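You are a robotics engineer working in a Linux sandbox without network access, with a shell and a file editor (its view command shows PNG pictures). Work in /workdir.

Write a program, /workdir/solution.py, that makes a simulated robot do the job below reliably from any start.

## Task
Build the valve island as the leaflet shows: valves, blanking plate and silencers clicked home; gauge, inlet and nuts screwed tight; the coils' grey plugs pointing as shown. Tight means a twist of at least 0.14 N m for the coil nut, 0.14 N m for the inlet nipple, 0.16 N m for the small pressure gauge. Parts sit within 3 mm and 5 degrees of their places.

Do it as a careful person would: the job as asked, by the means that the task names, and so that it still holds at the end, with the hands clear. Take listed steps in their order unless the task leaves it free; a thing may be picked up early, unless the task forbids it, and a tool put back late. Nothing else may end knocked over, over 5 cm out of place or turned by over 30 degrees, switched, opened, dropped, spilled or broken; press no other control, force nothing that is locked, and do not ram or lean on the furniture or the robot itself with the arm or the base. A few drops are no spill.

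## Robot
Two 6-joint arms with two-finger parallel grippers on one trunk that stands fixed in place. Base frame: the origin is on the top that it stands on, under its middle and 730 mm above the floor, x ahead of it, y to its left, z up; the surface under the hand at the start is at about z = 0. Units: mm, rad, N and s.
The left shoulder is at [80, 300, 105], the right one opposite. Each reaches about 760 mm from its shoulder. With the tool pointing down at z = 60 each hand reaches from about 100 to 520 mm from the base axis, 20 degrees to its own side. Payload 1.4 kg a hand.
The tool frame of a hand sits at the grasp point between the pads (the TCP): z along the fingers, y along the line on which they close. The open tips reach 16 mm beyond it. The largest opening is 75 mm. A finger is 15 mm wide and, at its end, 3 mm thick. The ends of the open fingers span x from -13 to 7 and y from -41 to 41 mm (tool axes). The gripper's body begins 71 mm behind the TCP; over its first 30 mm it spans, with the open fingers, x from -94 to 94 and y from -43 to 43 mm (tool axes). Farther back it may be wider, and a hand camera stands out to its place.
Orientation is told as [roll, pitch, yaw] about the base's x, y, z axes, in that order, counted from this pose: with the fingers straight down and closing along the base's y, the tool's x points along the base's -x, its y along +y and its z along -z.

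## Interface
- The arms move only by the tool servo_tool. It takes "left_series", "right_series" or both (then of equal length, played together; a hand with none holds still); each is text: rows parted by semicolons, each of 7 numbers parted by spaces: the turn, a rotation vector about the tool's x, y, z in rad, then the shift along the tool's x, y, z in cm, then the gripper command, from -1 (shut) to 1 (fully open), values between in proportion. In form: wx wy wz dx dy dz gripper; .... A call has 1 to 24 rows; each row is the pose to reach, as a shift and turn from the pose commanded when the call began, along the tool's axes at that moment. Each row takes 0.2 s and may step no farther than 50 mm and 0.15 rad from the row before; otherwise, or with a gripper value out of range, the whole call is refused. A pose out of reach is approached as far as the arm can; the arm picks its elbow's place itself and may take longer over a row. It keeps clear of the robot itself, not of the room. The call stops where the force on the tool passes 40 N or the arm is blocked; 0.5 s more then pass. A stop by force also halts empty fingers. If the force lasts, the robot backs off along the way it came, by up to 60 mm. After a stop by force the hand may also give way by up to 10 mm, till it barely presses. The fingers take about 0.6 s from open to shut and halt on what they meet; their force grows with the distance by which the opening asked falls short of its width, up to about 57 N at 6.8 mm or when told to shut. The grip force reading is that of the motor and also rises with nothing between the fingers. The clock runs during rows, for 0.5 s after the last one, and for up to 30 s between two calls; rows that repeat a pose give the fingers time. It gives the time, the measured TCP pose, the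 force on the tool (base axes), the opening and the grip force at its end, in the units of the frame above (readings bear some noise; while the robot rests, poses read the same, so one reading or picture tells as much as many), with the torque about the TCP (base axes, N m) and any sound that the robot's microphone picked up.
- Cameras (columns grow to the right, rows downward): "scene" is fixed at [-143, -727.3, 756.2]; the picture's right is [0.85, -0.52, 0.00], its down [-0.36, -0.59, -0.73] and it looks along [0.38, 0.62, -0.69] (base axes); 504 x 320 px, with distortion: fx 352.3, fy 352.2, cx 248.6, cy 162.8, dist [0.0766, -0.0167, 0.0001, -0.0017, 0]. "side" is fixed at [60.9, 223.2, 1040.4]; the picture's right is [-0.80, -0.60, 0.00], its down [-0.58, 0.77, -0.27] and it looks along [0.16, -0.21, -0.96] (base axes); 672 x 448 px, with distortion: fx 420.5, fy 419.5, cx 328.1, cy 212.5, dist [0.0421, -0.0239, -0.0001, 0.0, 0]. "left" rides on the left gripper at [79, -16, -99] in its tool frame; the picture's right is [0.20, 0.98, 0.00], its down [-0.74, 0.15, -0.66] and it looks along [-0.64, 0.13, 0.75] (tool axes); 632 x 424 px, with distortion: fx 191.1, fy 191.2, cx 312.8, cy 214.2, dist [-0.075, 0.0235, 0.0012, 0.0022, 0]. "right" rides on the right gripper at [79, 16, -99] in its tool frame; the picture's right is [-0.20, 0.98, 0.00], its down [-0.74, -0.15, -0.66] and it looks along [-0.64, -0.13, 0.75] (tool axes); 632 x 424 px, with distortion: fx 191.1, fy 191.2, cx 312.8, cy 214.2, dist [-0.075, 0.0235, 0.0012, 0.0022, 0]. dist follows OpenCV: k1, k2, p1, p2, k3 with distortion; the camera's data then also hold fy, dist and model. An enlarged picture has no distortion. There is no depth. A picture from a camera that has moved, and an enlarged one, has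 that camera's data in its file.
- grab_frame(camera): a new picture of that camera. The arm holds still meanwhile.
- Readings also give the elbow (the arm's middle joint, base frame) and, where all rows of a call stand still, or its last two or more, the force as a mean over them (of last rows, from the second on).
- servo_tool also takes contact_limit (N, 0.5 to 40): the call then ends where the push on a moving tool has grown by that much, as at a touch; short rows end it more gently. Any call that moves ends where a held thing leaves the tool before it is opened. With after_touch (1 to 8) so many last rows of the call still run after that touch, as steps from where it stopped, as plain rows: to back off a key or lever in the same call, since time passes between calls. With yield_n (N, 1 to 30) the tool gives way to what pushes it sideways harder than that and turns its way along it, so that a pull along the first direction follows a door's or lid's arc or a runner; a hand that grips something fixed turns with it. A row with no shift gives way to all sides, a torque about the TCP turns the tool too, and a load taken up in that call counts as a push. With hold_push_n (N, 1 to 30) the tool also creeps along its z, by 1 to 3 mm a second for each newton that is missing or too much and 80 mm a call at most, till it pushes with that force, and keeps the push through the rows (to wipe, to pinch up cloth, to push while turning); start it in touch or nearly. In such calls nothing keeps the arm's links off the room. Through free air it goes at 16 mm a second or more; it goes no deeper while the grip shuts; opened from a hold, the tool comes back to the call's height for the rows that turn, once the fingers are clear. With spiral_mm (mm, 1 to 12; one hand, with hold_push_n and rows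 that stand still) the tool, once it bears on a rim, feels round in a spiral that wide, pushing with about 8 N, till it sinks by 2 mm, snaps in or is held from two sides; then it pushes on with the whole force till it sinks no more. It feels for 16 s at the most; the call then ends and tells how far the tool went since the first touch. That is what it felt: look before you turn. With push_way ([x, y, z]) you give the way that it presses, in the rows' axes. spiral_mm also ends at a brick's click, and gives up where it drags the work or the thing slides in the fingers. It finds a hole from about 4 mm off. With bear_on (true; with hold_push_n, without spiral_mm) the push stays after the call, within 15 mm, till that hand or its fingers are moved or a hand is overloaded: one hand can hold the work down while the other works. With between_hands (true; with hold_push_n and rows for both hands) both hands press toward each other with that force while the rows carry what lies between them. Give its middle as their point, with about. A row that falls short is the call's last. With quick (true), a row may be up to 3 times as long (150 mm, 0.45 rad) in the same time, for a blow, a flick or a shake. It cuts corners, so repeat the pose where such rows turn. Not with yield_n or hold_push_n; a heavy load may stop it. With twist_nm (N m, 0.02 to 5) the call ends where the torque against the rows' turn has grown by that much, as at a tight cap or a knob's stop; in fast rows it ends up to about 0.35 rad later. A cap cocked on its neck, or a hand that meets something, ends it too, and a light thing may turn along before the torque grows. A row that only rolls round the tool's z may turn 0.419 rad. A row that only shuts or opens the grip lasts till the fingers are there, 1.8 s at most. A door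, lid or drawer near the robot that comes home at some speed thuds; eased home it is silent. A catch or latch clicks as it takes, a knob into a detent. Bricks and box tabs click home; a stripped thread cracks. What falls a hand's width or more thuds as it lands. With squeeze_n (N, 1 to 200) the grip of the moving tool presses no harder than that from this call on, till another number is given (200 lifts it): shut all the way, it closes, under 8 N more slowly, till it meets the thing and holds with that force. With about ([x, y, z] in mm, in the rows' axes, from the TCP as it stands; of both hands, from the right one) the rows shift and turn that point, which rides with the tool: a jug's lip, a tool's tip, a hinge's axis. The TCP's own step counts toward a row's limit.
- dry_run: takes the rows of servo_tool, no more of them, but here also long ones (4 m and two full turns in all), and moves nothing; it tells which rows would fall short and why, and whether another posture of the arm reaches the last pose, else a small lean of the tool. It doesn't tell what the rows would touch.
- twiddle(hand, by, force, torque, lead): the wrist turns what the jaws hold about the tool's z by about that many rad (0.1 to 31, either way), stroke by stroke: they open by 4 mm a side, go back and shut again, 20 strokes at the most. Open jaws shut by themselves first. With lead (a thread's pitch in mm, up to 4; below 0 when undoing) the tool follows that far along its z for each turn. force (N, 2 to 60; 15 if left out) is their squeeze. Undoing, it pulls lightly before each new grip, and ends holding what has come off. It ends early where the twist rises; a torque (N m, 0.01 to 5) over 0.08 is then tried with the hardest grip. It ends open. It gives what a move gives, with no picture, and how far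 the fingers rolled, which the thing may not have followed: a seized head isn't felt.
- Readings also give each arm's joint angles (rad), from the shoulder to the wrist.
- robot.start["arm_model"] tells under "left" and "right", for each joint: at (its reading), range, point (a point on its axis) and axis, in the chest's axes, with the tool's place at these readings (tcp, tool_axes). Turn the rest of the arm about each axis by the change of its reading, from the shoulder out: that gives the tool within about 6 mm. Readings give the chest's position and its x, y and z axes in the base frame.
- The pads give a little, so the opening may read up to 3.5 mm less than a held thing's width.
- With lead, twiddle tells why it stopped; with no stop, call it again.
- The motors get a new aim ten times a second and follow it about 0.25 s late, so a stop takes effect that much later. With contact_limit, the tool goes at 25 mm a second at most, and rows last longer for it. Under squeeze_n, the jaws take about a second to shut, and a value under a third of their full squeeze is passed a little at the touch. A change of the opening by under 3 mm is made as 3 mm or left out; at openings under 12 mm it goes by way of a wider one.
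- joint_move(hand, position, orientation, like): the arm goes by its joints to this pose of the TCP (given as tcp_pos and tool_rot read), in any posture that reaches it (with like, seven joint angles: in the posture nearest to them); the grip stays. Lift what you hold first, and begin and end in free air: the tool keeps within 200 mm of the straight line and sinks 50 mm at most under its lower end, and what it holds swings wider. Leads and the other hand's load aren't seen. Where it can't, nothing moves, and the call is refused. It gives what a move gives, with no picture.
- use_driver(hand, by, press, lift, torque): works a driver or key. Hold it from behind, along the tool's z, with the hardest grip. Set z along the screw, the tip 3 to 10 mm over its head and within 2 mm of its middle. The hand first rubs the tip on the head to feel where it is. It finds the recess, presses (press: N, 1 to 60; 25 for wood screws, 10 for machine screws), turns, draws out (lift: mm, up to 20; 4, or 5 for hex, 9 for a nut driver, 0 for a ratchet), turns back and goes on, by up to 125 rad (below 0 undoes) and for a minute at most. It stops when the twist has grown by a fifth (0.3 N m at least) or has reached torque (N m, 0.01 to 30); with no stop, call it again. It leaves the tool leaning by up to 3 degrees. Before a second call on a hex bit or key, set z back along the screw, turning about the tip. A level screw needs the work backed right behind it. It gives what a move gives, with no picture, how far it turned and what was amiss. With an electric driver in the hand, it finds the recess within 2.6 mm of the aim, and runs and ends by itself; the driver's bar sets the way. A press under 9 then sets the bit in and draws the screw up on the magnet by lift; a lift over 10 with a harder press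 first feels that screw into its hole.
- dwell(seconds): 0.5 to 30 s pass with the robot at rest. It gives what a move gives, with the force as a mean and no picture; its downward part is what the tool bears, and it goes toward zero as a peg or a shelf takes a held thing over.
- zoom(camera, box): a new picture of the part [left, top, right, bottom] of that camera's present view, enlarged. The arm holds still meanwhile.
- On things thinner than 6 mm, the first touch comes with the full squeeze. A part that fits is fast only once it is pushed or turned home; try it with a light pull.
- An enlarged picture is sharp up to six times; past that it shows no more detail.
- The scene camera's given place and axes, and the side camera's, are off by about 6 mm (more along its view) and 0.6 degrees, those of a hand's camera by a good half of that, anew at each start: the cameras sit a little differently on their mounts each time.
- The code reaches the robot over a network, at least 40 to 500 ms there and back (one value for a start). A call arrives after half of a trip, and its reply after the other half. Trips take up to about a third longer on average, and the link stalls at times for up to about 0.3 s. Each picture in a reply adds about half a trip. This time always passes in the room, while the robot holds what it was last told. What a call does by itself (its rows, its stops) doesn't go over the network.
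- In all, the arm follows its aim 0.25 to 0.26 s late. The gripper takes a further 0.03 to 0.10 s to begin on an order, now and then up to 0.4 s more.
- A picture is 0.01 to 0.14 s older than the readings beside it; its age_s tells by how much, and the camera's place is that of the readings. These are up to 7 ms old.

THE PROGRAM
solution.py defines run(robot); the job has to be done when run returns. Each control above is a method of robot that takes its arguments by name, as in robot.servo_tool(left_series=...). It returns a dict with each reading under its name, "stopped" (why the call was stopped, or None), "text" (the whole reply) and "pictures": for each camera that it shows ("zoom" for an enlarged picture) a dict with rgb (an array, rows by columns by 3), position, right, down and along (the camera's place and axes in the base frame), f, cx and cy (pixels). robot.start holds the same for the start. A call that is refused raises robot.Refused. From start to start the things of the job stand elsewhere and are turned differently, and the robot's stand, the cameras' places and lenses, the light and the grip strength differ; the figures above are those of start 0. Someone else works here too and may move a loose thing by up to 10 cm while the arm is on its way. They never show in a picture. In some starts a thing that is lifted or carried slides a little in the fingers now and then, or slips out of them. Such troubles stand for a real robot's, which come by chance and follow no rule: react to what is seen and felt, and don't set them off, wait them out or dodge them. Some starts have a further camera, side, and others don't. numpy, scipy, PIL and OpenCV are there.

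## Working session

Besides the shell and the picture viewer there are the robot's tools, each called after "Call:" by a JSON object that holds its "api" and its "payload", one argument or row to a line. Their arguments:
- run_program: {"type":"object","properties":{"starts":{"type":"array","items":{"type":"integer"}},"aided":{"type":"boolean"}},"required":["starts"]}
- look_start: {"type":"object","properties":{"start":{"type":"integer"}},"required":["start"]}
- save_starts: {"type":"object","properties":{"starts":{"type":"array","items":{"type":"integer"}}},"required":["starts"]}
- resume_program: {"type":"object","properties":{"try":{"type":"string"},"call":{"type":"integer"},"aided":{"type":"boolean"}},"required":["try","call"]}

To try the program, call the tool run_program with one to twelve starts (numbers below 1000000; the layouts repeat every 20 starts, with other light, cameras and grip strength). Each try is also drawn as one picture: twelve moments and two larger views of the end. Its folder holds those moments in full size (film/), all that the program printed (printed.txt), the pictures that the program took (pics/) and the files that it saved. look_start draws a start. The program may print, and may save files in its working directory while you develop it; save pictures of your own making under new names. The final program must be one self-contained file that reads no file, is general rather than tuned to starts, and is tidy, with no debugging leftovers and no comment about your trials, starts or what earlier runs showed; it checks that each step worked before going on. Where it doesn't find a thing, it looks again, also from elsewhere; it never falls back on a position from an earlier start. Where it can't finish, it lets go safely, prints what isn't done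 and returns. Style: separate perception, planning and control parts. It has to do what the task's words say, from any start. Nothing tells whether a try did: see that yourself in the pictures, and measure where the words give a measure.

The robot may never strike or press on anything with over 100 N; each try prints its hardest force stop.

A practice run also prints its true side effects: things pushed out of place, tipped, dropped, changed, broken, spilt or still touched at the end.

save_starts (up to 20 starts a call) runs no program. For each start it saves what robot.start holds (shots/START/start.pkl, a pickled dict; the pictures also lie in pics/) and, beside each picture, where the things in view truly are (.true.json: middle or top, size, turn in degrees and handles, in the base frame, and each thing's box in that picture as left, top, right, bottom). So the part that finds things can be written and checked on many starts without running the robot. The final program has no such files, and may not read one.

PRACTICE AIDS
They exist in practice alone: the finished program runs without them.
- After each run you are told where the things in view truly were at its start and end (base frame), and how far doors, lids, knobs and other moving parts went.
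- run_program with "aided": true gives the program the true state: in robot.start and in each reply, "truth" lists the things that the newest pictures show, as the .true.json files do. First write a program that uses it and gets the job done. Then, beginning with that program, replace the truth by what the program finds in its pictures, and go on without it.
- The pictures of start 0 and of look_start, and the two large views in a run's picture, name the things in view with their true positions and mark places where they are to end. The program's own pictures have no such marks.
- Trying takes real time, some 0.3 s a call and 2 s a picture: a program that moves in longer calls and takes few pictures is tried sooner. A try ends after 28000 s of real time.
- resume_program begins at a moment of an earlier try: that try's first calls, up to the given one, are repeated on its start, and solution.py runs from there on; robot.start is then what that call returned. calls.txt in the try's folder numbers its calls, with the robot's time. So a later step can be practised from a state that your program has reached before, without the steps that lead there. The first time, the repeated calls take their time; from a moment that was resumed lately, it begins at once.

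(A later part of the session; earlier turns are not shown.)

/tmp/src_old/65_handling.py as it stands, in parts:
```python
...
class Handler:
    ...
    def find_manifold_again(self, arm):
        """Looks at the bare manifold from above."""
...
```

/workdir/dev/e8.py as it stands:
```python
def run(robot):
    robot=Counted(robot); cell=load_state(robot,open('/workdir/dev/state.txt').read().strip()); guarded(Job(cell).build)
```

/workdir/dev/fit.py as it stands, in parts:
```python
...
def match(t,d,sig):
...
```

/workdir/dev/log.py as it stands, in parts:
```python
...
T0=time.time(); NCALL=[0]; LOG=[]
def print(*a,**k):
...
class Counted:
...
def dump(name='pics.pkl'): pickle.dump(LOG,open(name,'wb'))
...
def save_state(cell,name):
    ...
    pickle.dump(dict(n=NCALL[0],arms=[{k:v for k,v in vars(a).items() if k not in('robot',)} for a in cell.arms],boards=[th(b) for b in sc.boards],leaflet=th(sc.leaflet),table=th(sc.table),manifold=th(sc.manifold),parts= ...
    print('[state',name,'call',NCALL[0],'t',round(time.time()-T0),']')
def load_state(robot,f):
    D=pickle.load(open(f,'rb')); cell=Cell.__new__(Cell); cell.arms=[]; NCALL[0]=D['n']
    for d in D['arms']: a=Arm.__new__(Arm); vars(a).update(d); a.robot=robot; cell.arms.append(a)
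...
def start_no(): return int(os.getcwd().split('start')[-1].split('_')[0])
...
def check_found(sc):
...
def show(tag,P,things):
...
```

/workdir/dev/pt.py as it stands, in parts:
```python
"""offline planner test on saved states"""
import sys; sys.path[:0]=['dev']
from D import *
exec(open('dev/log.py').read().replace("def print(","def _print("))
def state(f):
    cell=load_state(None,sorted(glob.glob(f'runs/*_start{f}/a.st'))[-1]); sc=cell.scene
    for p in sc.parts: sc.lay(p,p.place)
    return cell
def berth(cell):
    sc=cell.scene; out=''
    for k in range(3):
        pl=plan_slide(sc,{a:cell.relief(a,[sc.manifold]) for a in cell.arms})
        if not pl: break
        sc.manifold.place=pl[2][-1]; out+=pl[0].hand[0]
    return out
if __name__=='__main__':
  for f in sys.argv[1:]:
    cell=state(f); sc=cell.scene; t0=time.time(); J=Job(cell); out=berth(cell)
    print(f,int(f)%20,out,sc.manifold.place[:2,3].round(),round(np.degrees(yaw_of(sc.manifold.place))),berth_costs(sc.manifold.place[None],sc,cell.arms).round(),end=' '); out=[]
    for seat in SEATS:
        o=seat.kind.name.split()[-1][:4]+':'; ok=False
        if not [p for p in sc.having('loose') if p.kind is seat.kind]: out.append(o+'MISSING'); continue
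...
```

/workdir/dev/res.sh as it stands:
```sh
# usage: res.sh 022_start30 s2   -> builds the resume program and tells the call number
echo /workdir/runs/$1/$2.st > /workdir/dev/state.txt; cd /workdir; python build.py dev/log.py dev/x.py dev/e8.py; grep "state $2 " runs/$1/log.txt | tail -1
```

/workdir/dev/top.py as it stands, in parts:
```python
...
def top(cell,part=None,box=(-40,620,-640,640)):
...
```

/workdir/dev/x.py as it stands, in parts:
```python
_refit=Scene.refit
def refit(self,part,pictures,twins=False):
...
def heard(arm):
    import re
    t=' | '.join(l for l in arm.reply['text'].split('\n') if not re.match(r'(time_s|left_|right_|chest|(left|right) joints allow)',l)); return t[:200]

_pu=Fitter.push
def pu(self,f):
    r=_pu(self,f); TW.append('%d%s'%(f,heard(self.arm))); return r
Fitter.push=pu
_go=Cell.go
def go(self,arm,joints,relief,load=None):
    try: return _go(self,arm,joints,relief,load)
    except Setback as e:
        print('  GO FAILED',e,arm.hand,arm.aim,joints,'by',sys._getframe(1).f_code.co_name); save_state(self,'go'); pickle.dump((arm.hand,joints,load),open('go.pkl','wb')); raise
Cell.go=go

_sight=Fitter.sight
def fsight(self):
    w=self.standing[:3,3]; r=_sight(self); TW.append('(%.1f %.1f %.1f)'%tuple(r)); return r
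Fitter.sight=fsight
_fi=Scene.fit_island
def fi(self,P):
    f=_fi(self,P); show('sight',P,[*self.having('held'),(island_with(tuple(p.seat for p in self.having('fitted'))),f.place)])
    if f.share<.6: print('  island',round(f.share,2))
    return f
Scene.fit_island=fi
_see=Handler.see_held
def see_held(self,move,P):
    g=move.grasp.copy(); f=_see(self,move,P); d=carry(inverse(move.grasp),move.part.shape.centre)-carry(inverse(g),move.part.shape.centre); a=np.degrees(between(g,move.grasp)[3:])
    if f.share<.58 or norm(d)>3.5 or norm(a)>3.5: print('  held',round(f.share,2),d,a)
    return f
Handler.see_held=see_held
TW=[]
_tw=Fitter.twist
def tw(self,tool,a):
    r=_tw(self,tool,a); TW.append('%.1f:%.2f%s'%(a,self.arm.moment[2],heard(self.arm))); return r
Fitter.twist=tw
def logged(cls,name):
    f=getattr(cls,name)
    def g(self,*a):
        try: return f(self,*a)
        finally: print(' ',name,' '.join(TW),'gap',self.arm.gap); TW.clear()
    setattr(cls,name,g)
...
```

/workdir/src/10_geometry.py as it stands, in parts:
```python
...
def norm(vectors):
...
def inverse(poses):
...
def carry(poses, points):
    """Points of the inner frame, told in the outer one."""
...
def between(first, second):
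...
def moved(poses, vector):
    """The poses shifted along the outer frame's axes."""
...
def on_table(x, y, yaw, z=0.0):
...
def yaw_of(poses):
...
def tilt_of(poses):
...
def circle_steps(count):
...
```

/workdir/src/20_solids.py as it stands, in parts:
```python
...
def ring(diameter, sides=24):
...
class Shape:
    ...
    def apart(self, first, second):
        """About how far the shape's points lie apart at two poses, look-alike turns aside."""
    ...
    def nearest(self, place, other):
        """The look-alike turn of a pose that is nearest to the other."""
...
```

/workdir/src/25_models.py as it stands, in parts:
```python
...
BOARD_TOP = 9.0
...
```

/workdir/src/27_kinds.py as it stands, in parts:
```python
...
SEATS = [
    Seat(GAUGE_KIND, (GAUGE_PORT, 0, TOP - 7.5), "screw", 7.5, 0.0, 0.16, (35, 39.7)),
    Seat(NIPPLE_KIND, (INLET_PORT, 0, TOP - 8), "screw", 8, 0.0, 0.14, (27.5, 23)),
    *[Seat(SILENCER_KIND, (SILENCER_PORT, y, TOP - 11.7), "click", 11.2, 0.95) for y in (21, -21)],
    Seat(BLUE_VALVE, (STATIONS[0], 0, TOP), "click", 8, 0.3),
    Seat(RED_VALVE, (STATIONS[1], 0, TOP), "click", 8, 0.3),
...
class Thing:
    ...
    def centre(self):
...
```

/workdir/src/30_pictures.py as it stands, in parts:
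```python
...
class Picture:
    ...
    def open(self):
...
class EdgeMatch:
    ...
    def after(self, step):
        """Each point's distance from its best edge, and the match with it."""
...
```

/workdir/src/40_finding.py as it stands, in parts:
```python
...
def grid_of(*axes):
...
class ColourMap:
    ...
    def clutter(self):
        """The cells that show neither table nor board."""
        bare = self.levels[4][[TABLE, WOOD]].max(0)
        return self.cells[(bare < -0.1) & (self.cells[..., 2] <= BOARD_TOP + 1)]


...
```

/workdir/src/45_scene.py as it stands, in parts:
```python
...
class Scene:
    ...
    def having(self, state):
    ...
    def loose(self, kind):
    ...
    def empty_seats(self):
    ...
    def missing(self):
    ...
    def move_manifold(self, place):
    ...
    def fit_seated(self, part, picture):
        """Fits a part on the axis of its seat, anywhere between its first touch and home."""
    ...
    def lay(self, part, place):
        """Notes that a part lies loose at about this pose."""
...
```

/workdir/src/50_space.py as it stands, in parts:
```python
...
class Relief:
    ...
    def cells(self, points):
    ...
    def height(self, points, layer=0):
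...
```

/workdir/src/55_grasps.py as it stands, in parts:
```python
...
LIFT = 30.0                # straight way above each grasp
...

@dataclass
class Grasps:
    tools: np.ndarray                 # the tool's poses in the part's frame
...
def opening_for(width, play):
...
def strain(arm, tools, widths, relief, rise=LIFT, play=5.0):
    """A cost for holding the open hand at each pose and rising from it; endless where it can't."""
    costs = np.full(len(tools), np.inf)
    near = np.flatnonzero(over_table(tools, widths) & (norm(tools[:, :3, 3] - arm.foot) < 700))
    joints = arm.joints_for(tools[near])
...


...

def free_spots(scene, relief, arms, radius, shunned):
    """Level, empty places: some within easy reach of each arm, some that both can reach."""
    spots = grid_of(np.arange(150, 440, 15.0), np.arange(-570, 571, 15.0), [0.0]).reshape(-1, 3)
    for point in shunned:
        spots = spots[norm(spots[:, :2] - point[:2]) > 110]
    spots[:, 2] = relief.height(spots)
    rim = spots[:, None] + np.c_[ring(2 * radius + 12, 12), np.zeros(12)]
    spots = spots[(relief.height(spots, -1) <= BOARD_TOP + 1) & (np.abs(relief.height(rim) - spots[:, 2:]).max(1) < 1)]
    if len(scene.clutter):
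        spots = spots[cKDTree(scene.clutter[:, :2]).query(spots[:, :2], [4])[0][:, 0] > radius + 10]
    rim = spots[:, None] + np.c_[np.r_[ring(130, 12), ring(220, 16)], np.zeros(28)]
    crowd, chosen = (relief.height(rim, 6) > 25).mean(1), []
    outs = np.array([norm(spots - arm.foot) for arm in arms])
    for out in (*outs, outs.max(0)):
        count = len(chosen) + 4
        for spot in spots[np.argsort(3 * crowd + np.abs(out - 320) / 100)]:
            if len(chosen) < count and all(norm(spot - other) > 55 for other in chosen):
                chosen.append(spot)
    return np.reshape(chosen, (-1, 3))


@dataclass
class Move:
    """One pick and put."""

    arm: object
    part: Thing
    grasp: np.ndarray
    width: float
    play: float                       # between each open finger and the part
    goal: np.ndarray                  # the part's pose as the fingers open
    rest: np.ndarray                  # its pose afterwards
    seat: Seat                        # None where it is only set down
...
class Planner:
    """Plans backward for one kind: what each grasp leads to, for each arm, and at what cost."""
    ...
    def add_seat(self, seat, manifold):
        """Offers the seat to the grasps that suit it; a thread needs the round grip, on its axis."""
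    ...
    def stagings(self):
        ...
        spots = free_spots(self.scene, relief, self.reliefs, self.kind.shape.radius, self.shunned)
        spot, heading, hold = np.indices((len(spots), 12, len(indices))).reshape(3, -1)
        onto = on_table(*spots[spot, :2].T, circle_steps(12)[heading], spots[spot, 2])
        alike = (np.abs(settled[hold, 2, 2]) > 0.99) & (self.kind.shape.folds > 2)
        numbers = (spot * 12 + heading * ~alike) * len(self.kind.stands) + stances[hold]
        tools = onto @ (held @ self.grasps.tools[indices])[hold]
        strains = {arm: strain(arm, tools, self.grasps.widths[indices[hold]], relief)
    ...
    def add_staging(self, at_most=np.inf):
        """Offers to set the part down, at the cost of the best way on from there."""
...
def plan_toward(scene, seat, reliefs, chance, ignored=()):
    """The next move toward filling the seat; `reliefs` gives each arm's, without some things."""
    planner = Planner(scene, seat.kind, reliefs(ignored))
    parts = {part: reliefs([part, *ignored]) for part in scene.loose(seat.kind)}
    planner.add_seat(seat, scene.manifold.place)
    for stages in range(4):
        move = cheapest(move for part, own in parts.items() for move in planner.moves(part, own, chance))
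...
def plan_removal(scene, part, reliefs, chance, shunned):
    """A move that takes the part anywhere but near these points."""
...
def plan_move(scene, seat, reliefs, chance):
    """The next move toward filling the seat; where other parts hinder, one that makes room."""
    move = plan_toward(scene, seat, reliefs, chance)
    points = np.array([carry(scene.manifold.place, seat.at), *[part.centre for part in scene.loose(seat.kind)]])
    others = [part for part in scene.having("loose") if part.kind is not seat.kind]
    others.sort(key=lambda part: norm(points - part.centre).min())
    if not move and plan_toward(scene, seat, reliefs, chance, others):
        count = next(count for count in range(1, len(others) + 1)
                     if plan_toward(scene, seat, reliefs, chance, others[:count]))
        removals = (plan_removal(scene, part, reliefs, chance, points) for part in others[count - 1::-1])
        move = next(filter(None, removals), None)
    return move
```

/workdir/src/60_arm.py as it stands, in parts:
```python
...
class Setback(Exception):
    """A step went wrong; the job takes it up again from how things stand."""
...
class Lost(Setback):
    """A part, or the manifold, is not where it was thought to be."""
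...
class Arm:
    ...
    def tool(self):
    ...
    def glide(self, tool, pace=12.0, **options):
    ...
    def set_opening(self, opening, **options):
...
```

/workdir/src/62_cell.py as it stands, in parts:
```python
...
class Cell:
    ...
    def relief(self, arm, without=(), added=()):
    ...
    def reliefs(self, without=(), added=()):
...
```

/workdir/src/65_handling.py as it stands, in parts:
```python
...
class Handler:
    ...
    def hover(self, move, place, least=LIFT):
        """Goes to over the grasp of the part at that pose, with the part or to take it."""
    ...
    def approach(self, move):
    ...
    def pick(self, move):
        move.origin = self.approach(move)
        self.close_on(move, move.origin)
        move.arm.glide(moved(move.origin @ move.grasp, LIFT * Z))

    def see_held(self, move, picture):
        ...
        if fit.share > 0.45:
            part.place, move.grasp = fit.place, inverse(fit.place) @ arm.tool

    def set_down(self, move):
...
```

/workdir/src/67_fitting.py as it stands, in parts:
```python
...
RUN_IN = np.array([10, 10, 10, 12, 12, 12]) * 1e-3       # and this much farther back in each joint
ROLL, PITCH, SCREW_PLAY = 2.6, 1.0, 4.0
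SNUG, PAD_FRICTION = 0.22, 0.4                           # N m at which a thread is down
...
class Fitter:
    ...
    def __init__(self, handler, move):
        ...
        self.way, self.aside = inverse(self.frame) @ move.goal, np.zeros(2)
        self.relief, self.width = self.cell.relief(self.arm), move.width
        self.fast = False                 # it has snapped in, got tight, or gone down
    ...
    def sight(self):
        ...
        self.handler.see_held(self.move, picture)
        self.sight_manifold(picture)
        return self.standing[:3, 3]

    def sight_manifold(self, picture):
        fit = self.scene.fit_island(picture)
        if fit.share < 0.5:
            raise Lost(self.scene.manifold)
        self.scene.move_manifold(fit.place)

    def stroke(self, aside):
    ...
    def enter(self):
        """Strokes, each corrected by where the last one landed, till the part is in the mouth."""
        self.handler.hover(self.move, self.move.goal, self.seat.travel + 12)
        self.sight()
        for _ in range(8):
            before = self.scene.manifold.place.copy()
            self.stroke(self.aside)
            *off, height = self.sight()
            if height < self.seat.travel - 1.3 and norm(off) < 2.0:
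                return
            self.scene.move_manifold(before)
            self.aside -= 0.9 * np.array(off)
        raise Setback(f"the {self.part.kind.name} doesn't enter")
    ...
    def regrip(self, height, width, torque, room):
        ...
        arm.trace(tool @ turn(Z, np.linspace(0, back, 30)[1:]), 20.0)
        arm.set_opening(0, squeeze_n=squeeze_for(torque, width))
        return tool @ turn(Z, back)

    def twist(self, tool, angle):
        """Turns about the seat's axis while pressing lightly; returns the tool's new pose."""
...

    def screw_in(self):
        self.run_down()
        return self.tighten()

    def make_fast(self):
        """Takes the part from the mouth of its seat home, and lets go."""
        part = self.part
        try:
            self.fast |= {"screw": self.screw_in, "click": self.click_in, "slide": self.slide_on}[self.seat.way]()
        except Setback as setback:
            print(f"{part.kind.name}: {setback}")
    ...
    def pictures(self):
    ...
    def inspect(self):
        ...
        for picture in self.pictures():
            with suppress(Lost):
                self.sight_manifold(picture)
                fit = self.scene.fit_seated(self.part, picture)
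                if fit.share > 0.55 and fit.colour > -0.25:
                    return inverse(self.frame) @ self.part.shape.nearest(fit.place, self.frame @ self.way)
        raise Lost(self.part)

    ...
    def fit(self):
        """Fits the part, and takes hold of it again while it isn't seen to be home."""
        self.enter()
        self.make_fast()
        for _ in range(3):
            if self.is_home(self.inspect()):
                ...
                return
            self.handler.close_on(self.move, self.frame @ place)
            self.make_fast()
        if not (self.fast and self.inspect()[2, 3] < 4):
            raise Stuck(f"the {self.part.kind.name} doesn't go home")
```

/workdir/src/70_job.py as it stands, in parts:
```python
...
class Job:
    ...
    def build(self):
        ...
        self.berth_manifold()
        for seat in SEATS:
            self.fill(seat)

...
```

```bash
cd /workdir && python - <<'E'
def sub(f,a,b):
    s=open('src/'+f).read(); assert s.count(a)==1,(f,a,s.count(a)); open('src/'+f,'w').write(s.replace(a,b))
F='67_fitting.py'
sub(F,"self.relief, self.width = self.cell.relief(self.arm), move.width","self.relief, self.width = None, move.width")
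sub(F,'''    def screw_in(self):
''','''    def screw_in(self):
        self.relief = self.cell.relief(self.arm)
''')
sub(F,'''        arm.set_opening(0, squeeze_n=squeeze_for(torque, width))
''','''        arm.set_opening(0, squeeze_n=squeeze_for(torque, width))
        if not self.move.holds:
            raise Lost(self.part)
''')
sub(F,'''        self.handler.hover(self.move, self.move.goal, self.seat.travel + 12)
        self.sight()
        for _ in range(8):
            before = self.scene.manifold.place.copy()
            self.stroke(self.aside)
            *off, height = self.sight()
            if height < self.seat.travel - 1.3 and norm(off) < 2.0:
''','''        self.sight()
        for _ in range(8):
            before = self.scene.manifold.place.copy()
            self.stroke(self.aside)
            if not self.move.holds:
                return
            *off, height = self.sight()
            if height < self.seat.travel - MOUTH and norm(off) < 2.0:
''')
sub(F,'''ROLL, PITCH''','''MOUTH = 1.3                                              # a part this far below its first touch is in
ROLL, PITCH''')
sub(F,'''        part = self.part
        try:
            self.fast |= {"screw": self.screw_in, "click": self.click_in, "slide": self.slide_on}[self.seat.way]()
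''','''        part, action = self.part, {"screw": self.screw_in, "click": self.click_in, "slide": self.slide_on}
        try:
            self.fast |= self.move.holds and action[self.seat.way]()
''')
sub(F,'''            with suppress(Lost):
                self.sight_manifold(picture)
                fit = self.scene.fit_seated(self.part, picture)
                if fit.share > 0.55 and fit.colour > -0.25:
                    return inverse(self.frame) @ self.part.shape.nearest(fit.place, self.frame @ self.way)
''','''            try:
                self.sight_manifold(picture)
            except Lost:
                self.cell.find_manifold_again(self.arm)
                continue
            fit = self.scene.fit_seated(self.part, picture)
            if fit.share > 0.55 and fit.colour > -0.25:
                return inverse(self.frame) @ self.part.shape.nearest(fit.place, self.frame @ self.way)
''')
sub(F,'''        self.enter()
        self.make_fast()
        for''','''        self.handler.hover(self.move, self.move.goal, self.seat.travel + 12)
        self.enter()
        self.make_fast()
        for''')
sub(F,'''self.frame @ place)
            self.make_fast()''','''self.frame @ place)
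            if not self.fast and place[2, 3] > self.seat.travel - MOUTH:
                self.enter()
            self.make_fast()''')
sub('65_handling.py','''        move.origin = self.approach(move)
        self.close_on(move, move.origin)
        move.arm.glide(moved(move.origin @ move.grasp, LIFT * Z))
''','''        arm, move.origin = move.arm, self.approach(move)
        self.close_on(move, move.origin)
        lifted = moved(move.origin @ move.grasp, LIFT * Z)
        arm.glide(lifted)
        if move.holds and arm.tool[2, 3] < lifted[2, 3] - LIFT / 2:
            self.scene.lay(move.part, move.origin)
            self.release(arm, opening_for(move.width, move.play))
            raise Setback(f"the {move.part.kind.name} doesn't come up")
''')
sub('65_handling.py','''move.grasp = fit.place, inverse(fit.place) @ arm.tool
''','''move.grasp = fit.place, inverse(fit.place) @ arm.tool
''')
s=open('dev/log.py').read(); s=s[:s.index('_refit=Scene.refit')]; open('dev/log.py','w').write(s)
open('dev/x.py','w').write('''
import re
TW=[]
def flush():
    if TW: print('   ',' '.join(TW)); TW.clear()
def heard(arm):
    t=' | '.join(l for l in arm.reply['text'].split('\\n') if not re.match(r'(time_s|left_|right_|chest|(left|right) joints allow)',l)); return t[:120]
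def wrap(cls,name,after,before=None):
    f=cls[name] if isinstance(cls,dict) else getattr(cls,name)
    def g(*a,**k):
        b=before and before(*a); r=f(*a,**k); after(r,b,*a); return r
    if isinstance(cls,dict): cls[name]=g
    else: setattr(cls,name,g)
G_=globals()
def _play(r,b,arm,rows):
    h=heard(arm)
    if h.strip(): TW.append('<%d %s>'%(NCALL[0],h))
wrap(Arm,'play',_play)
def _refit(f,b,sc,part,pictures,*a):
    if len(pictures)==1: show('refit',pictures[0],[(part.shape,f.place)]); TW.append('refit %.2f %.2f d%.1f'%(f.share,f.colour,part.shape.apart(part.place,f.place)))
wrap(Scene,'refit',_refit)
def _seated(f,b,sc,part,P):
    show('seated',P,[(part.shape,f.place)]); s=between(sc.manifold.place@part.seat.centred,f.place); TW.append('seated %.2f %.2f z%.1f yaw%.1f'%(f.share,f.colour,s[2],np.degrees(s[5])))
wrap(Scene,'fit_seated',_seated)
def _fi(f,b,sc,P):
    show('sight',P,[*sc.having('held'),(sc.island,f.place)])
    if f.share<.6: TW.append('ISLAND %.2f'%f.share)
wrap(Scene,'fit_island',_fi)
def _held(f,b,part,tool,P,*a):
    d=norm(carry(f.place,part.shape.centre)-part.centre); a=np.degrees(norm(between(part.place,f.place)[3:]))
    if f.share<.55 or d>4 or a>4: TW.append('HELD %.2f d%.1f a%.0f'%(f.share,d,a)); show('held',P,[(part.shape,f.place)])
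wrap(G_,'fit_held',_held)
wrap(Fitter,'sight',lambda r,b,F:TW.append('(%.1f %.1f %.1f)'%tuple(r)))
wrap(Fitter,'push',lambda r,b,F,f:TW.append('p%d'%f))
wrap(Fitter,'twist',lambda r,b,F,t,a:TW.append(('%.1f:'%a if a>.16 else '')+'%d'%(100*F.arm.moment[2])))
wrap(Fitter,'run_down',lambda r,b,F:TW.append('|'))
wrap(Handler,'close_on',lambda r,b,H,m,p:TW.append('gap%.1f'%m.arm.gap))
def _perf(J,m):
    flush(); print('[%d t%d]'%(NCALL[0],time.time()-T0),m.part.kind.name,m.arm.hand[0],'SEAT' if m.seat else 'stage %s'%m.rest[:3,3].round(),'c%.0f w%.0f'%(m.cost,m.width),np.degrees([np.pi-tilt_of(m.part.place@m.grasp),np.pi-tilt_of(m.goal@m.grasp)]).round(),m.part.centre.round())
def _perfd(r,b,J,m):
    flush(); dump()
    if m.seat and r: save_state(J.cell,'s%d'%SEATS.index(m.seat))
wrap(Job,'perform',_perfd,_perf)
wrap(Handler,'recover',lambda *a:0,lambda *a:flush())
wrap(Cell,'search',lambda r,b,c,*a:print('  searched [%d]'%NCALL[0],a and np.round(a[0]),'missing',[k.name for k in c.scene.missing()]))
def _sl(r,b,H,s):
    flush(); m=H.scene.manifold.place; print('slid',s.arm.hand[0],s.path[0][:2,3].round(),round(np.degrees(yaw_of(s.path[0]))),'->',s.path[-1][:2,3].round(),round(np.degrees(yaw_of(s.path[-1]))),'got',m[:2,3].round(),round(np.degrees(yaw_of(m))))
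wrap(Handler,'slide_manifold',_sl)
wrap(Job,'berth_manifold',lambda r,b,J:save_state(J.cell,'b%d'%NCALL[0]))
wrap(Cell,'explore',lambda r,b,c:(check_found(c.scene),save_state(c,'a')))
_go=Cell.go
def go(self,arm,joints,relief,load=None):
    try: return _go(self,arm,joints,relief,load)
    except Setback as e:
        flush(); print('  GO FAILED',e,arm.hand,arm.aim,joints,'by',sys._getframe(1).f_code.co_name); save_state(self,'go%d'%NCALL[0]); pickle.dump((arm.hand,joints,load),open('go%d.pkl'%NCALL[0],'wb')); raise
Cell.go=go
_run=run
def run(robot):
    try: _run(Counted(robot))
    except Exception as e:
        import traceback; flush(); print(traceback.format_exc()[-900:])
    finally: flush(); dump(); print('END',NCALL[0],'t',round(time.time()-T0),'cpu',round(time.process_time()))
''')
open('dev/e8.py','w').write('''_Cell=Cell
def Cell(robot):
    f=dict(l.split() for l in open('/workdir/dev/state.txt'))[str(start_no())]; cell=load_state(robot,f); cell.explore=lambda:0
    if '/a.st' not in f: Job.berth_manifold=(lambda f,n=[0]:lambda J:(n.append(1),len(n)>2 and f(J)))(Job.berth_manifold)
    return cell
''')
s=open('dev/log.py').read().replace('cell=Cell.__new__(Cell)',"C_=globals().get('_Cell',Cell); cell=C_.__new__(C_)"); open('dev/log.py','w').write(s)
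sub('70_job.py','''        for seat in SEATS:
            self.fill(seat)''','''        for seat in self.scene.empty_seats():
            self.fill(seat)''')
open('dev/res.sh','w').write('''# usage: res.sh 022_start30 s2 [more pairs]  -> builds the resume program and tells the call numbers
cd /workdir; : > dev/state.txt
while [ $# -gt 1 ]; do s=${1##*start}; echo "${s%%_*} /workdir/runs/$1/$2.st" >> dev/state.txt; echo $1 $(grep "state $2 " runs/$1/log.txt | tail -1); shift 2; done
python build.py dev/log.py dev/x.py dev/e8.py
''')
open('dev/pt.py','w').write('''"""offline planner test on saved states"""
import sys; sys.path[:0]=['dev']
from D import *
exec(open('dev/log.py').read().replace("def print(","def _print("))
def state(f):
    cell=load_state(None,sorted(glob.glob(f'runs/*_start{f}/a.st'))[-1]); sc=cell.scene
    for p in sc.parts: sc.lay(p,p.place)
    return cell
if __name__=='__main__':
  for f in sys.argv[1:]:
    cell=state(f); sc=cell.scene; t0=time.time(); J=Job(cell); out=[]
    def perform(m):
        out.append('%s%s%.0f'%(m.part.kind.name.split()[-1][:3],m.arm.hand[0].upper() if m.seat else '-'+m.arm.hand[0],m.cost)); sc.lay(m.part,m.rest)
        if m.seat: m.part.state='fitted'; m.part.seat=m.seat; m.part.place=m.rest
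        return True
    def slide(s): sc.move_manifold(s.path[-1]); out.append('slide%s(%.0f %.0f %.0f)'%(s.arm.hand[0],*s.path[-1][:2,3],np.degrees(yaw_of(s.path[-1]))))
    J.perform=perform; J.handler.slide_manifold=slide; cell.search=lambda *a:out.append('SEARCH'); cell.explore=lambda:0
    try: J.build()
    except Stuck as e: out.append('STUCK '+str(e)); save_state(cell,f'/tmp/f_{f}_{SEATS.index(sc.empty_seats()[0])}')
    print(f,int(f)%20,' '.join(out),'t%.0f'%(time.time()-t0))
''')
E
python build.py dev/log.py dev/x.py; time bash dev/both.sh dev/pt.py "33 28 29" "52 31 30"
```

```text
Traceback (most recent call last):
  File "/workdir/dev/pt.py", line 18, in <module>
    cell=state(f); sc=cell.scene; t0=time.time(); J=Job(cell); out=berth(cell)
                                                                   ~~~~~^^^^^^
  File "/workdir/dev/pt.py", line 12, in berth
    pl=plan_slide(sc,{a:cell.relief(a,[sc.manifold]) for a in cell.arms})
TypeError: plan_slide() missing 1 required positional argument: 'unmovable'
Traceback (most recent call last):
  File "/workdir/dev/pt.py", line 18, in <module>
    cell=state(f); sc=cell.scene; t0=time.time(); J=Job(cell); out=berth(cell)
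                                                                   ~~~~~^^^^^^
  File "/workdir/dev/pt.py", line 12, in berth
    pl=plan_slide(sc,{a:cell.relief(a,[sc.manifold]) for a in cell.arms})
TypeError: plan_slide() missing 1 required positional argument: 'unmovable'Traceback (most recent call last):
  File "<stdin>", line 79, in <module>
ValueError: substring not found
Traceback (most recent call last):
  File "/workdir/build.py", line 13, in <module>
    src=text(sys.argv[1:]); open('/workdir/solution.py','w').write(src); check(src)
                                                                         ~~~~~^^^^^
  File "/workdir/build.py", line 5, in check
    code=compile(src,'solution.py','exec'); G={}; exec(code,G)
                                                  ~~~~^^^^^^^^
  File "solution.py", line 2791, in <module>
    _nm=Job.next_move
        ^^^^^^^^^^^^^
AttributeError: type object 'Job' has no attribute 'next_move'

real	0m1.195s
user	0m2.133s
sys	0m0.185s
```

```bash
cd /workdir && python - <<'E'
def sub(f,a,b):
    s=open('src/'+f).read(); assert s.count(a)==1,(f,a,s.count(a)); open('src/'+f,'w').write(s.replace(a,b))
open('dev/x.py','w').write('''
import re
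TW=[]
def flush():
    if TW: print('   ',' '.join(TW)); TW.clear()
def heard(arm):
    t=' | '.join(l for l in arm.reply['text'].split('\\n') if not re.match(r'(time_s|left_|right_|chest|(left|right) joints allow)',l)); return t[:120]
def wrap(cls,name,after,before=None):
    f=cls[name] if isinstance(cls,dict) else getattr(cls,name)
    def g(*a,**k):
        b=before and before(*a); r=f(*a,**k); after(r,b,*a); return r
    if isinstance(cls,dict): cls[name]=g
    else: setattr(cls,name,g)
G_=globals()
def _play(r,b,arm,rows):
    h=heard(arm)
    if h.strip(): TW.append('<%d %s>'%(NCALL[0],h))
wrap(Arm,'play',_play)
def _refit(f,b,sc,part,pictures,*a):
    if len(pictures)==1: show('refit',pictures[0],[(part.shape,f.place)]); TW.append('refit %.2f %.2f d%.1f'%(f.share,f.colour,part.shape.apart(part.place,f.place)))
wrap(Scene,'refit',_refit)
def _seated(f,b,sc,part,P):
    show('seated',P,[(part.shape,f.place)]); s=between(sc.manifold.place@part.seat.centred,f.place); TW.append('seated %.2f %.2f z%.1f yaw%.1f'%(f.share,f.colour,s[2],np.degrees(s[5])))
wrap(Scene,'fit_seated',_seated)
def _fi(f,b,sc,P):
    show('sight',P,[*sc.having('held'),(sc.island,f.place)])
    if f.share<.6: TW.append('ISLAND %.2f'%f.share)
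wrap(Scene,'fit_island',_fi)
def _held(f,b,part,tool,P,*a):
    d=norm(carry(f.place,part.shape.centre)-part.centre); a=np.degrees(norm(between(part.place,f.place)[3:]))
    if f.share<.55 or d>4 or a>4: TW.append('HELD %.2f d%.1f a%.0f'%(f.share,d,a)); show('held',P,[(part.shape,f.place)])
wrap(G_,'fit_held',_held)
wrap(Fitter,'sight',lambda r,b,F:TW.append('(%.1f %.1f %.1f)'%tuple(r)))
wrap(Fitter,'push',lambda r,b,F,f:TW.append('p%d'%f))
wrap(Fitter,'twist',lambda r,b,F,t,a:TW.append(('%.1f:'%a if a>.16 else '')+'%d'%(100*F.arm.moment[2])))
wrap(Fitter,'run_down',lambda r,b,F:TW.append('|'))
wrap(Handler,'close_on',lambda r,b,H,m,p:TW.append('gap%.1f'%m.arm.gap))
def _perf(J,m):
    flush(); print('[%d t%d]'%(NCALL[0],time.time()-T0),m.part.kind.name,m.arm.hand[0],'SEAT' if m.seat else 'stage %s'%m.rest[:3,3].round(),'c%.0f w%.0f'%(m.cost,m.width),np.degrees([np.pi-tilt_of(m.part.place@m.grasp),np.pi-tilt_of(m.goal@m.grasp)]).round(),m.part.centre.round()); return m.seat
def _perfd(r,b,J,m):
    flush(); dump()
    save_state(J.cell,'s%d'%SEATS.index(m.seat) if m.seat and r else 'm%d'%NCALL[0])
wrap(Job,'perform',_perfd,_perf)
wrap(Handler,'recover',lambda *a:0,lambda *a:flush())
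wrap(Cell,'search',lambda r,b,c,*a:print('  searched [%d]'%NCALL[0],a and np.round(a[0]),'missing',[k.name for k in c.scene.missing()]))
def _sl(r,b,H,s):
    flush(); m=H.scene.manifold.place; print('slid',s.arm.hand[0],s.path[0][:2,3].round(),round(np.degrees(yaw_of(s.path[0]))),'->',s.path[-1][:2,3].round(),round(np.degrees(yaw_of(s.path[-1]))),'got',m[:2,3].round(),round(np.degrees(yaw_of(m))))
wrap(Handler,'slide_manifold',_sl)
wrap(Job,'berth_manifold',lambda r,b,J:save_state(J.cell,'b%d'%NCALL[0]))
wrap(Cell,'explore',lambda r,b,c:(check_found(c.scene),save_state(c,'a')))
_go=Cell.go
def go(self,arm,joints,relief,load=None):
    try: return _go(self,arm,joints,relief,load)
    except Setback as e:
        flush(); print('  GO FAILED',e,arm.hand,arm.aim,joints,'by',sys._getframe(1).f_code.co_name); save_state(self,'go%d'%NCALL[0]); pickle.dump((arm.hand,joints,load),open('go%d.pkl'%NCALL[0],'wb')); raise
Cell.go=go
_run=run
def run(robot):
    try: _run(Counted(robot))
    except Exception as e:
        import traceback; flush(); print(traceback.format_exc()[-900:])
    finally: flush(); dump(); print('END',NCALL[0],'t',round(time.time()-T0),'cpu',round(time.process_time()))
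''')
open('dev/e8.py','w').write('''_Cell=Cell
def Cell(robot):
    f=dict(l.split() for l in open('/workdir/dev/state.txt'))[str(start_no())]; cell=load_state(robot,f); cell.explore=lambda:0
    if cell.scene.having('fitted') or '/b' in f[-9:]: Job.berth_manifold=(lambda f,n=[0]:lambda J:(n.append(1),len(n)>2 and f(J)))(Job.berth_manifold)
    return cell
''')
s=open('dev/log.py').read().replace('cell=Cell.__new__(Cell)',"C_=globals().get('_Cell',Cell); cell=C_.__new__(C_)").replace("print('[state',name,'call',NCALL[0],'t',round(time.time()-T0),']')","open('states.txt','a').write('state %s call %d\\n'%(name,NCALL[0]))"); open('dev/log.py','w').write(s)
sub('70_job.py','''        for seat in SEATS:
            self.fill(seat)''','''        for seat in self.scene.empty_seats():
            self.fill(seat)''')
open('dev/res.sh','w').write('''# usage: res.sh 022_start30 s2 [more pairs]  -> builds the resume program and tells the call numbers
cd /workdir; : > dev/state.txt
while [ $# -gt 1 ]; do s=${1##*start}; echo "${s%%_*} /workdir/runs/$1/$2.st" >> dev/state.txt; echo $1 $(grep -h "state $2 " runs/$1/*.txt | tail -1); shift 2; done
python build.py dev/log.py dev/x.py dev/e8.py
''')
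open('dev/pt.py','w').write('''"""offline planner test on saved states"""
import sys; sys.path[:0]=['dev']
from D import *
exec(open('dev/log.py').read().replace("def print(","def _print("))
def state(f):
    cell=load_state(None,sorted(glob.glob(f'runs/*_start{f}/a.st'))[-1] if f.isdigit() else f); sc=cell.scene
    for p in sc.having('loose'): sc.lay(p,p.place)
    return cell
if __name__=='__main__':
  for f in sys.argv[1:]:
    cell=state(f); sc=cell.scene; t0=time.time(); J=Job(cell); out=[]
    def perform(m):
        out.append('%s%s%.0f'%(m.part.kind.name.split()[-1][:3],m.arm.hand[0].upper() if m.seat else '-'+m.arm.hand[0],m.cost)); sc.lay(m.part,m.rest)
        if m.seat: m.part.state='fitted'; m.part.seat=m.seat; m.part.place=m.rest
        return True
    def slide(s): sc.move_manifold(s.path[-1]); out.append('slide%s(%.0f %.0f %.0f)'%(s.arm.hand[0],*s.path[-1][:2,3],np.degrees(yaw_of(s.path[-1]))))
    J.perform=perform; J.handler.slide_manifold=slide; cell.search=lambda *a:out.append('SEARCH'); cell.explore=lambda:0
    try: J.build()
    except Stuck as e: out.append('STUCK '+str(e)); save_state(cell,f'/tmp/f_{f[-3:]}_{SEATS.index(sc.empty_seats()[0])}')
    print(f,' '.join(out),'t%.0f'%(time.time()-t0))
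''')
E
python build.py dev/log.py dev/x.py; time bash dev/both.sh dev/pt.py "33 28 29" "52 31 30"
```

```text
33 slider(245 -50 -177) gauR2 nip-r17 nip-r10 nipR3 sil-r10 silR4 val-l4 sil-r10 silL4 coi-l4 coi-l4 coi-l4 coi-l4 coi-l4 coi-l4 coi-l4 coi-l4 coi-l4 coi-l4 coi-l4 coi-l4 coi-l4 coi-l4 coi-l4 coi-l4 coi-l4 coi-r4 coi-r4 coi-l4 STUCK the blue valve can't be fitted t254
28 slidel(215 -20 -39) gauR3 nip-r16 nip-l10 nipR3 sil-r11 silL4 sil-r12 silR5 val-l8 valL3 val-l7 valL2 plaR3 val-l8 valL3 coiL3 coiL4 coi-l16 coi-r9 coiR3 nutR4 nutR4 nutL6 t63
29 slidel(245 -5 -26) gauR2 nip-r19 nip-r10 nipR3 silL4 sil-r12 silL4 val-l9 valL2 val-l10 valR2 plaR3 valL3 coiL3 coiL3 coi-l8 coiR3 nutR4 nutR4 nut-r12 nutR4 t56
52 slider(230 25 157) gauR2 nip-r20 nip-l10 nipL3 silR5 sil-r11 silL4 val-l11 valR2 val-l10 valR2 plaR3 val-l12 valR2 coiL3 coiL3 coi-l14 coi-l9 coiL3 nutR4 nutR4 nut-r12 nutR4 t66
31 slider(245 -50 7) gauR3 nip-r11 nipR3 silR4 sil-r10 silR4 val-l7 valL2 val-l9 valR2 plaR4 val-l9 valL2 coiL3 coiL3 coiL3 nutR4 nutR4 nutR4 t42
30 slider(215 25 148) gauR2 nip-r11 nipL3 sil-r10 silL4 sil-r10 silL4 val-l12 valR2 val-l8 valR2 plaR3 valL2 coiL3 coiL3 coiL3 nutR4 nutR4 nut-l13 nutL4 t36
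real	6m14.823s
user	8m24.264s
sys	0m10.515s
```

```bash
cd /workdir && cat > /tmp/q.py <<'E'
import sys; sys.path[:0]=['dev']
from top import *
cell=load_state(None,'/tmp/f_33_4.st'); sc=cell.scene; seat=SEATS[4]
p=sc.loose(seat.kind)[0]; c0=state('33')
sheet([top(c0,None,(60,600,-560,560)),top(cell,p,(60,600,-560,560))],'/tmp/a.png',2,1.0)
for q in sc.having('loose'): print(q.kind.name,q.centre.round(),np.degrees(tilt_of(q.place)).round(),q.place[2,:3])
pl=Planner(sc,seat.kind,cell.reliefs()); pl.add_seat(seat,sc.manifold.place); n=lambda:[int(np.isfinite(pl.costs[a]).sum()) for a in cell.arms]; o=[n()]
for k in range(3): pl.add_staging(); o.append(n())
print(o,len(pl.grasps.tools)); print(free_spots(sc,cell.relief(cell.arms[0]),cell.arms,p.shape.radius,()))
g=pl.grasps; T=(p.place@g.tools); W=g.widths
for a,R in cell.reliefs([p]).items(): print('  ',a.hand,[dict(Counter(W[np.isfinite(strain(a,T,W,R,play=pl_))].tolist())) for pl_ in (5,2.5)])
E
python /tmp/q.py
```

```text
blue valve [405. 360.  12.] 90.0 [1. 0. 0.]
green valve [237. 166.  26.] 0.0 [-0. -0.  1.]
blanking plate [ 237. -579.   17.] 0.0 [-0. -0.  1.]
red valve [187. 225.  21.] 90.0 [ 1. -0.  0.]
coil [225. 105.  23.] 0.0 [0. 0. 1.]
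coil [ 255. -495.   23.] 0.0 [0. 0. 1.]
coil [381. 251.  23.] 0.0 [-0.  0.  1.]
coil nut [ 219. -364.   15.] 0.0 [0. 0. 1.]
coil nut [ 160. -393.   15.] 0.0 [-0. -0.  1.]
coil nut [ 383. -355.   15.] 0.0 [-0. -0.  1.]
[[51, 73], [51, 73], [51, 73], [51, 73]] 1602
[]
   left [{57.5: 56, 8.9: 12}, {57.5: 56, 8.9: 12}]
   right [{}, {}]
```

View /tmp/a.png

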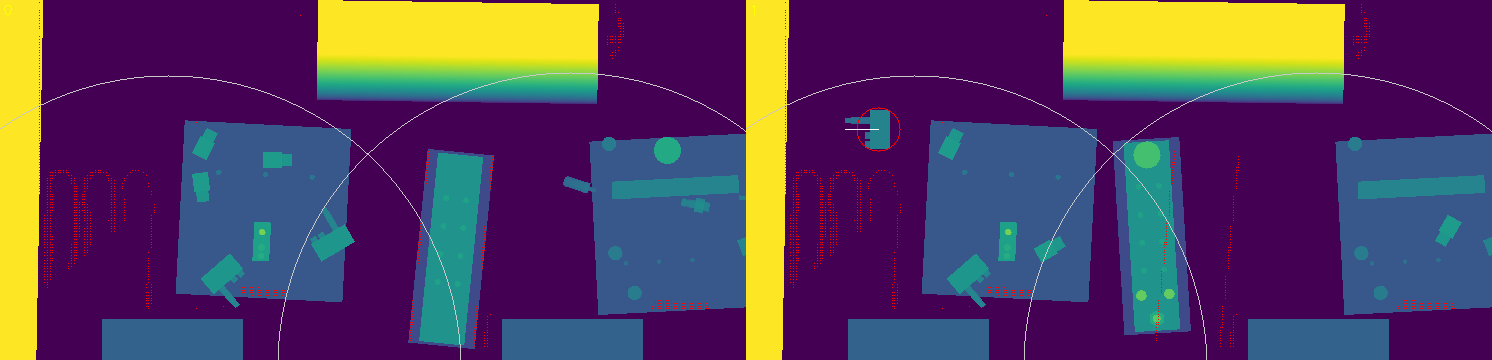

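```bash
cd /workdir && cat > tools/ed.py <<'E'
def sub(f,a,b):
    f=f if '/' in f else '/workdir/src/'+f
    s=open(f).read(); assert s.count(a)==1,(f,a,s.count(a)); open(f,'w').write(s.replace(a,b))
def cut(f,a,b,new=''):
    f=f if '/' in f else '/workdir/src/'+f
    s=open(f).read(); assert s.count(a)==1,(f,a,s.count(a)); i=s.index(a); j=s.index(b,i) if b else len(s); open(f,'w').write(s[:i]+new+s[j:])
E
PYTHONPATH=tools python - <<'E'
from ed import *
F='55_grasps.py'
cut(F,'def free_spots(','@dataclass\nclass Move','''def free_spots(scene, relief, arms, radius, shunned):
    """Level, roomy places: some within easy reach of each arm, some that both can reach."""
    def around(diameter):
        return spots[:, None] + np.c_[ring(diameter, 16), np.zeros(16)]

    spots = grid_of(np.arange(150, 470, 10.0), np.arange(-570, 571, 10.0), [0.0]).reshape(-1, 3)
    spots[:, 2] = relief.height(spots)
    for point in shunned:
        spots = spots[norm(spots[:, :2] - point[:2]) > 110]
    if len(scene.clutter):
        spots = spots[cKDTree(scene.clutter[:, :2]).query(spots[:, :2], [4])[0][:, 0] > radius + 5]
    spots = spots[(relief.height(spots, 6) < np.minimum(spots[:, 2], BOARD_TOP) + 1)
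                  & (relief.height(around(44)).min(1) > spots[:, 2] - 1)]
    uneven = (np.abs(relief.height(around(2 * radius + 6), 3) - spots[:, 2:]) > 1).mean(1)
    crowd = np.mean([relief.height(around(diameter), 6) > 25 for diameter in (70, 130, 220)], (0, 2))
    outs, chosen = np.array([norm(spots - arm.foot) for arm in arms]), []
    for out in (*outs, outs.max(0)):
        count = len(chosen) + 4
        for spot in spots[np.argsort(4 * uneven + 4 * crowd + np.abs(out - 320) / 80)]:
            if len(chosen) < count and all(norm(spot - other) > 45 for other in chosen):
                chosen.append(spot)
    return np.reshape(chosen, (-1, 3))


def rests_freely(shape, places, relief):
    """Whether the shape stands on level ground at these poses, with room round it."""
    points = carry(places, shape.outline)
    floor = points[..., 2].min(1, keepdims=True)
    return ((relief.height(points, 4) < floor + 1.5) & (relief.height(points) > floor - 1.5)).all(1)


''')
sub(F,'''        spot, heading, hold = np.indices((len(spots), 12, len(indices))).reshape(3, -1)
        onto = on_table(*spots[spot, :2].T, circle_steps(12)[heading], spots[spot, 2])
''','''        spot, heading, hold = np.indices((len(spots), 12, len(indices))).reshape(3, -1)
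        onto = on_table(*spots[spot, :2].T, circle_steps(12)[heading], spots[spot, 2])
        free = rests_freely(self.kind.shape, onto @ settled[hold], relief)
        spot, heading, hold, onto = spot[free], heading[free], hold[free], onto[free]
''')
sub(F,'''    planner = Planner(scene, seat.kind, reliefs(ignored))
    parts = {part: reliefs([part, *ignored]) for part in scene.loose(seat.kind)}
''','''    parts = {part: reliefs([part, *ignored]) for part in scene.loose(seat.kind)}
    planner = Planner(scene, seat.kind, reliefs([*parts, *ignored] if len(parts) == 1 else ignored))
''')
cut(F,'''    move = plan_toward(scene, seat, reliefs, chance)
''',None,'''    move = plan_toward(scene, seat, reliefs, chance)
    if move:
        return move
    points = np.array([carry(scene.manifold.place, seat.at), *[part.centre for part in scene.loose(seat.kind)]])
    others, ignored = [part for part in scene.having("loose") if part.kind is not seat.kind], []
    for part in sorted(others, key=lambda part: norm(points - part.centre).min()):
        removal = plan_removal(scene, part, reliefs, chance, [*points, part.centre])
        if removal:
            ignored.append(part)
            if plan_toward(scene, seat, reliefs, chance, ignored):
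                return removal
    return None
''')
sub('40_finding.py','''(self.cells[..., 2] <= BOARD_TOP + 1)]''','''np.isin(self.cells[..., 2].round(), (0, BOARD_TOP))]''')
E
python build.py dev/log.py dev/x.py; time bash dev/both.sh dev/pt.py "33 28 29" "52 31 30"
```

```text
33 slider(245 -50 -177) gauR2 nip-r17 nip-r10 nipR3 sil-r10 silR4 val-l4 sil-r10 silL4 val-l13 val-l8 valR3 val-l9 valR3 plaR3 valL3 coiL3 coiL4 coiL4 nutR4 nutR4 nutR4 t70
28 slidel(215 -20 -39) gauR3 nip-r16 nip-r10 nipR3 sil-r11 silL4 sil-r12 silR4 val-l8 valL2 val-l8 valL2 plaR3 val-l9 valL3 coiL3 coiL4 coi-l16 coi-l9 coiL3 nutR4 nutR4 nutL6 t74
29 slidel(245 -5 -26) gauR2 nip-r19 nip-r10 nipR3 silL4 sil-r12 silL4 val-l8 valL2 val-l10 valR2 plaR3 valL2 coiL3 coiL4 coi-l8 coiR3 nutR4 nutR4 nut-r12 nutR4 t55
52 slider(230 25 157) gauR2 nip-r20 nip-l10 nipL3 silR5 sil-r11 silL4 val-l11 valR2 val-l10 valR2 plaR3 val-l12 valR2 coiL3 coiL3 coi-l14 coi-r9 coiR3 nutR4 nutR4 nut-r12 nutR4 t78
31 slider(245 -50 7) gauR3 nip-r11 nipL3 silR4 sil-r10 silR4 val-l7 valL2 val-l9 valL2 plaR4 val-l9 valL3 coiL3 coiL3 coiL3 nutR4 nutR4 nutR4 t53
30 slider(215 25 148) gauR2 nip-r11 nipL3 sil-r10 silL4 sil-r10 silL4 val-l11 valL2 val-l8 valL3 plaR3 valL2 coiL3 coiL3 coiL3 nutR4 nutR4 nut-l13 nutL4 t42
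real	3m21.563s
user	5m50.241s
sys	0m15.152s
```

```bash
cd /workdir
free -m; python - <<'E'
import subprocess,resource
subprocess.run('python dev/pt.py 31',shell=True); print(resource.getrusage(resource.RUSAGE_CHILDREN).ru_maxrss/1024)
E
sed -i "s/'cpu',round(time.process_time()))/'cpu',round(time.process_time()),'mb',__import__('resource').getrusage(0).ru_maxrss>>10)/" dev/x.py; python build.py dev/log.py dev/x.py
```

```text
               total        used        free      shared  buff/cache   available
Mem:            3984         321        3619          13         269        3663
Swap:              0           0           0
31 slider(245 -50 7) gauR3 nip-r11 nipL3 silR4 sil-r10 silR4 val-l7 valL2 val-l9 valL2 plaR4 val-l9 valL3 coiL3 coiL3 coiL3 nutR4 nutR4 nutR4 t56
812.06640625
```

```bash
cd /workdir && PYTHONPATH=tools python - <<'E'
from ed import *
F='55_grasps.py'
cut(F,'        spot, heading, hold = np.indices(','        alike =','''        ontos = on_table(spots[:, :1], spots[:, 1:2], circle_steps(12), spots[:, 2:])
        rests = ontos[:, :, None] @ settled[np.unique(stances, return_index=True)[1]]
        free = rests_freely(self.kind.shape, rests.reshape(-1, 4, 4), relief).reshape(rests.shape[:3])
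        spot, heading, hold = np.nonzero(free[..., np.unique(stances, return_inverse=True)[1]])
        onto = ontos[spot, heading]
''')
sub(F,'''    costs = np.full(len(tools), np.inf)
    near =''','''    if len(tools) > 10000:
        return np.concatenate([strain(arm, *half, relief, rise, play)
                               for half in zip(np.array_split(tools, 2), np.array_split(widths, 2))])
    costs = np.full(len(tools), np.inf)
    near =''')
E
python build.py dev/log.py dev/x.py;  python - <<'E'
import subprocess,resource
subprocess.run('python dev/pt.py 31',shell=True); print(resource.getrusage(resource.RUSAGE_CHILDREN).ru_maxrss/1024)
E
```

```text
31 slider(245 -50 7) gauR3 nip-r11 nipL3 silR4 sil-r10 silR4 val-l7 valL2 val-l9 valL2 plaR4 val-l9 valL3 coiL3 coiL3 coiL3 nutR4 nutR4 nutR4 t53
363.75390625
```

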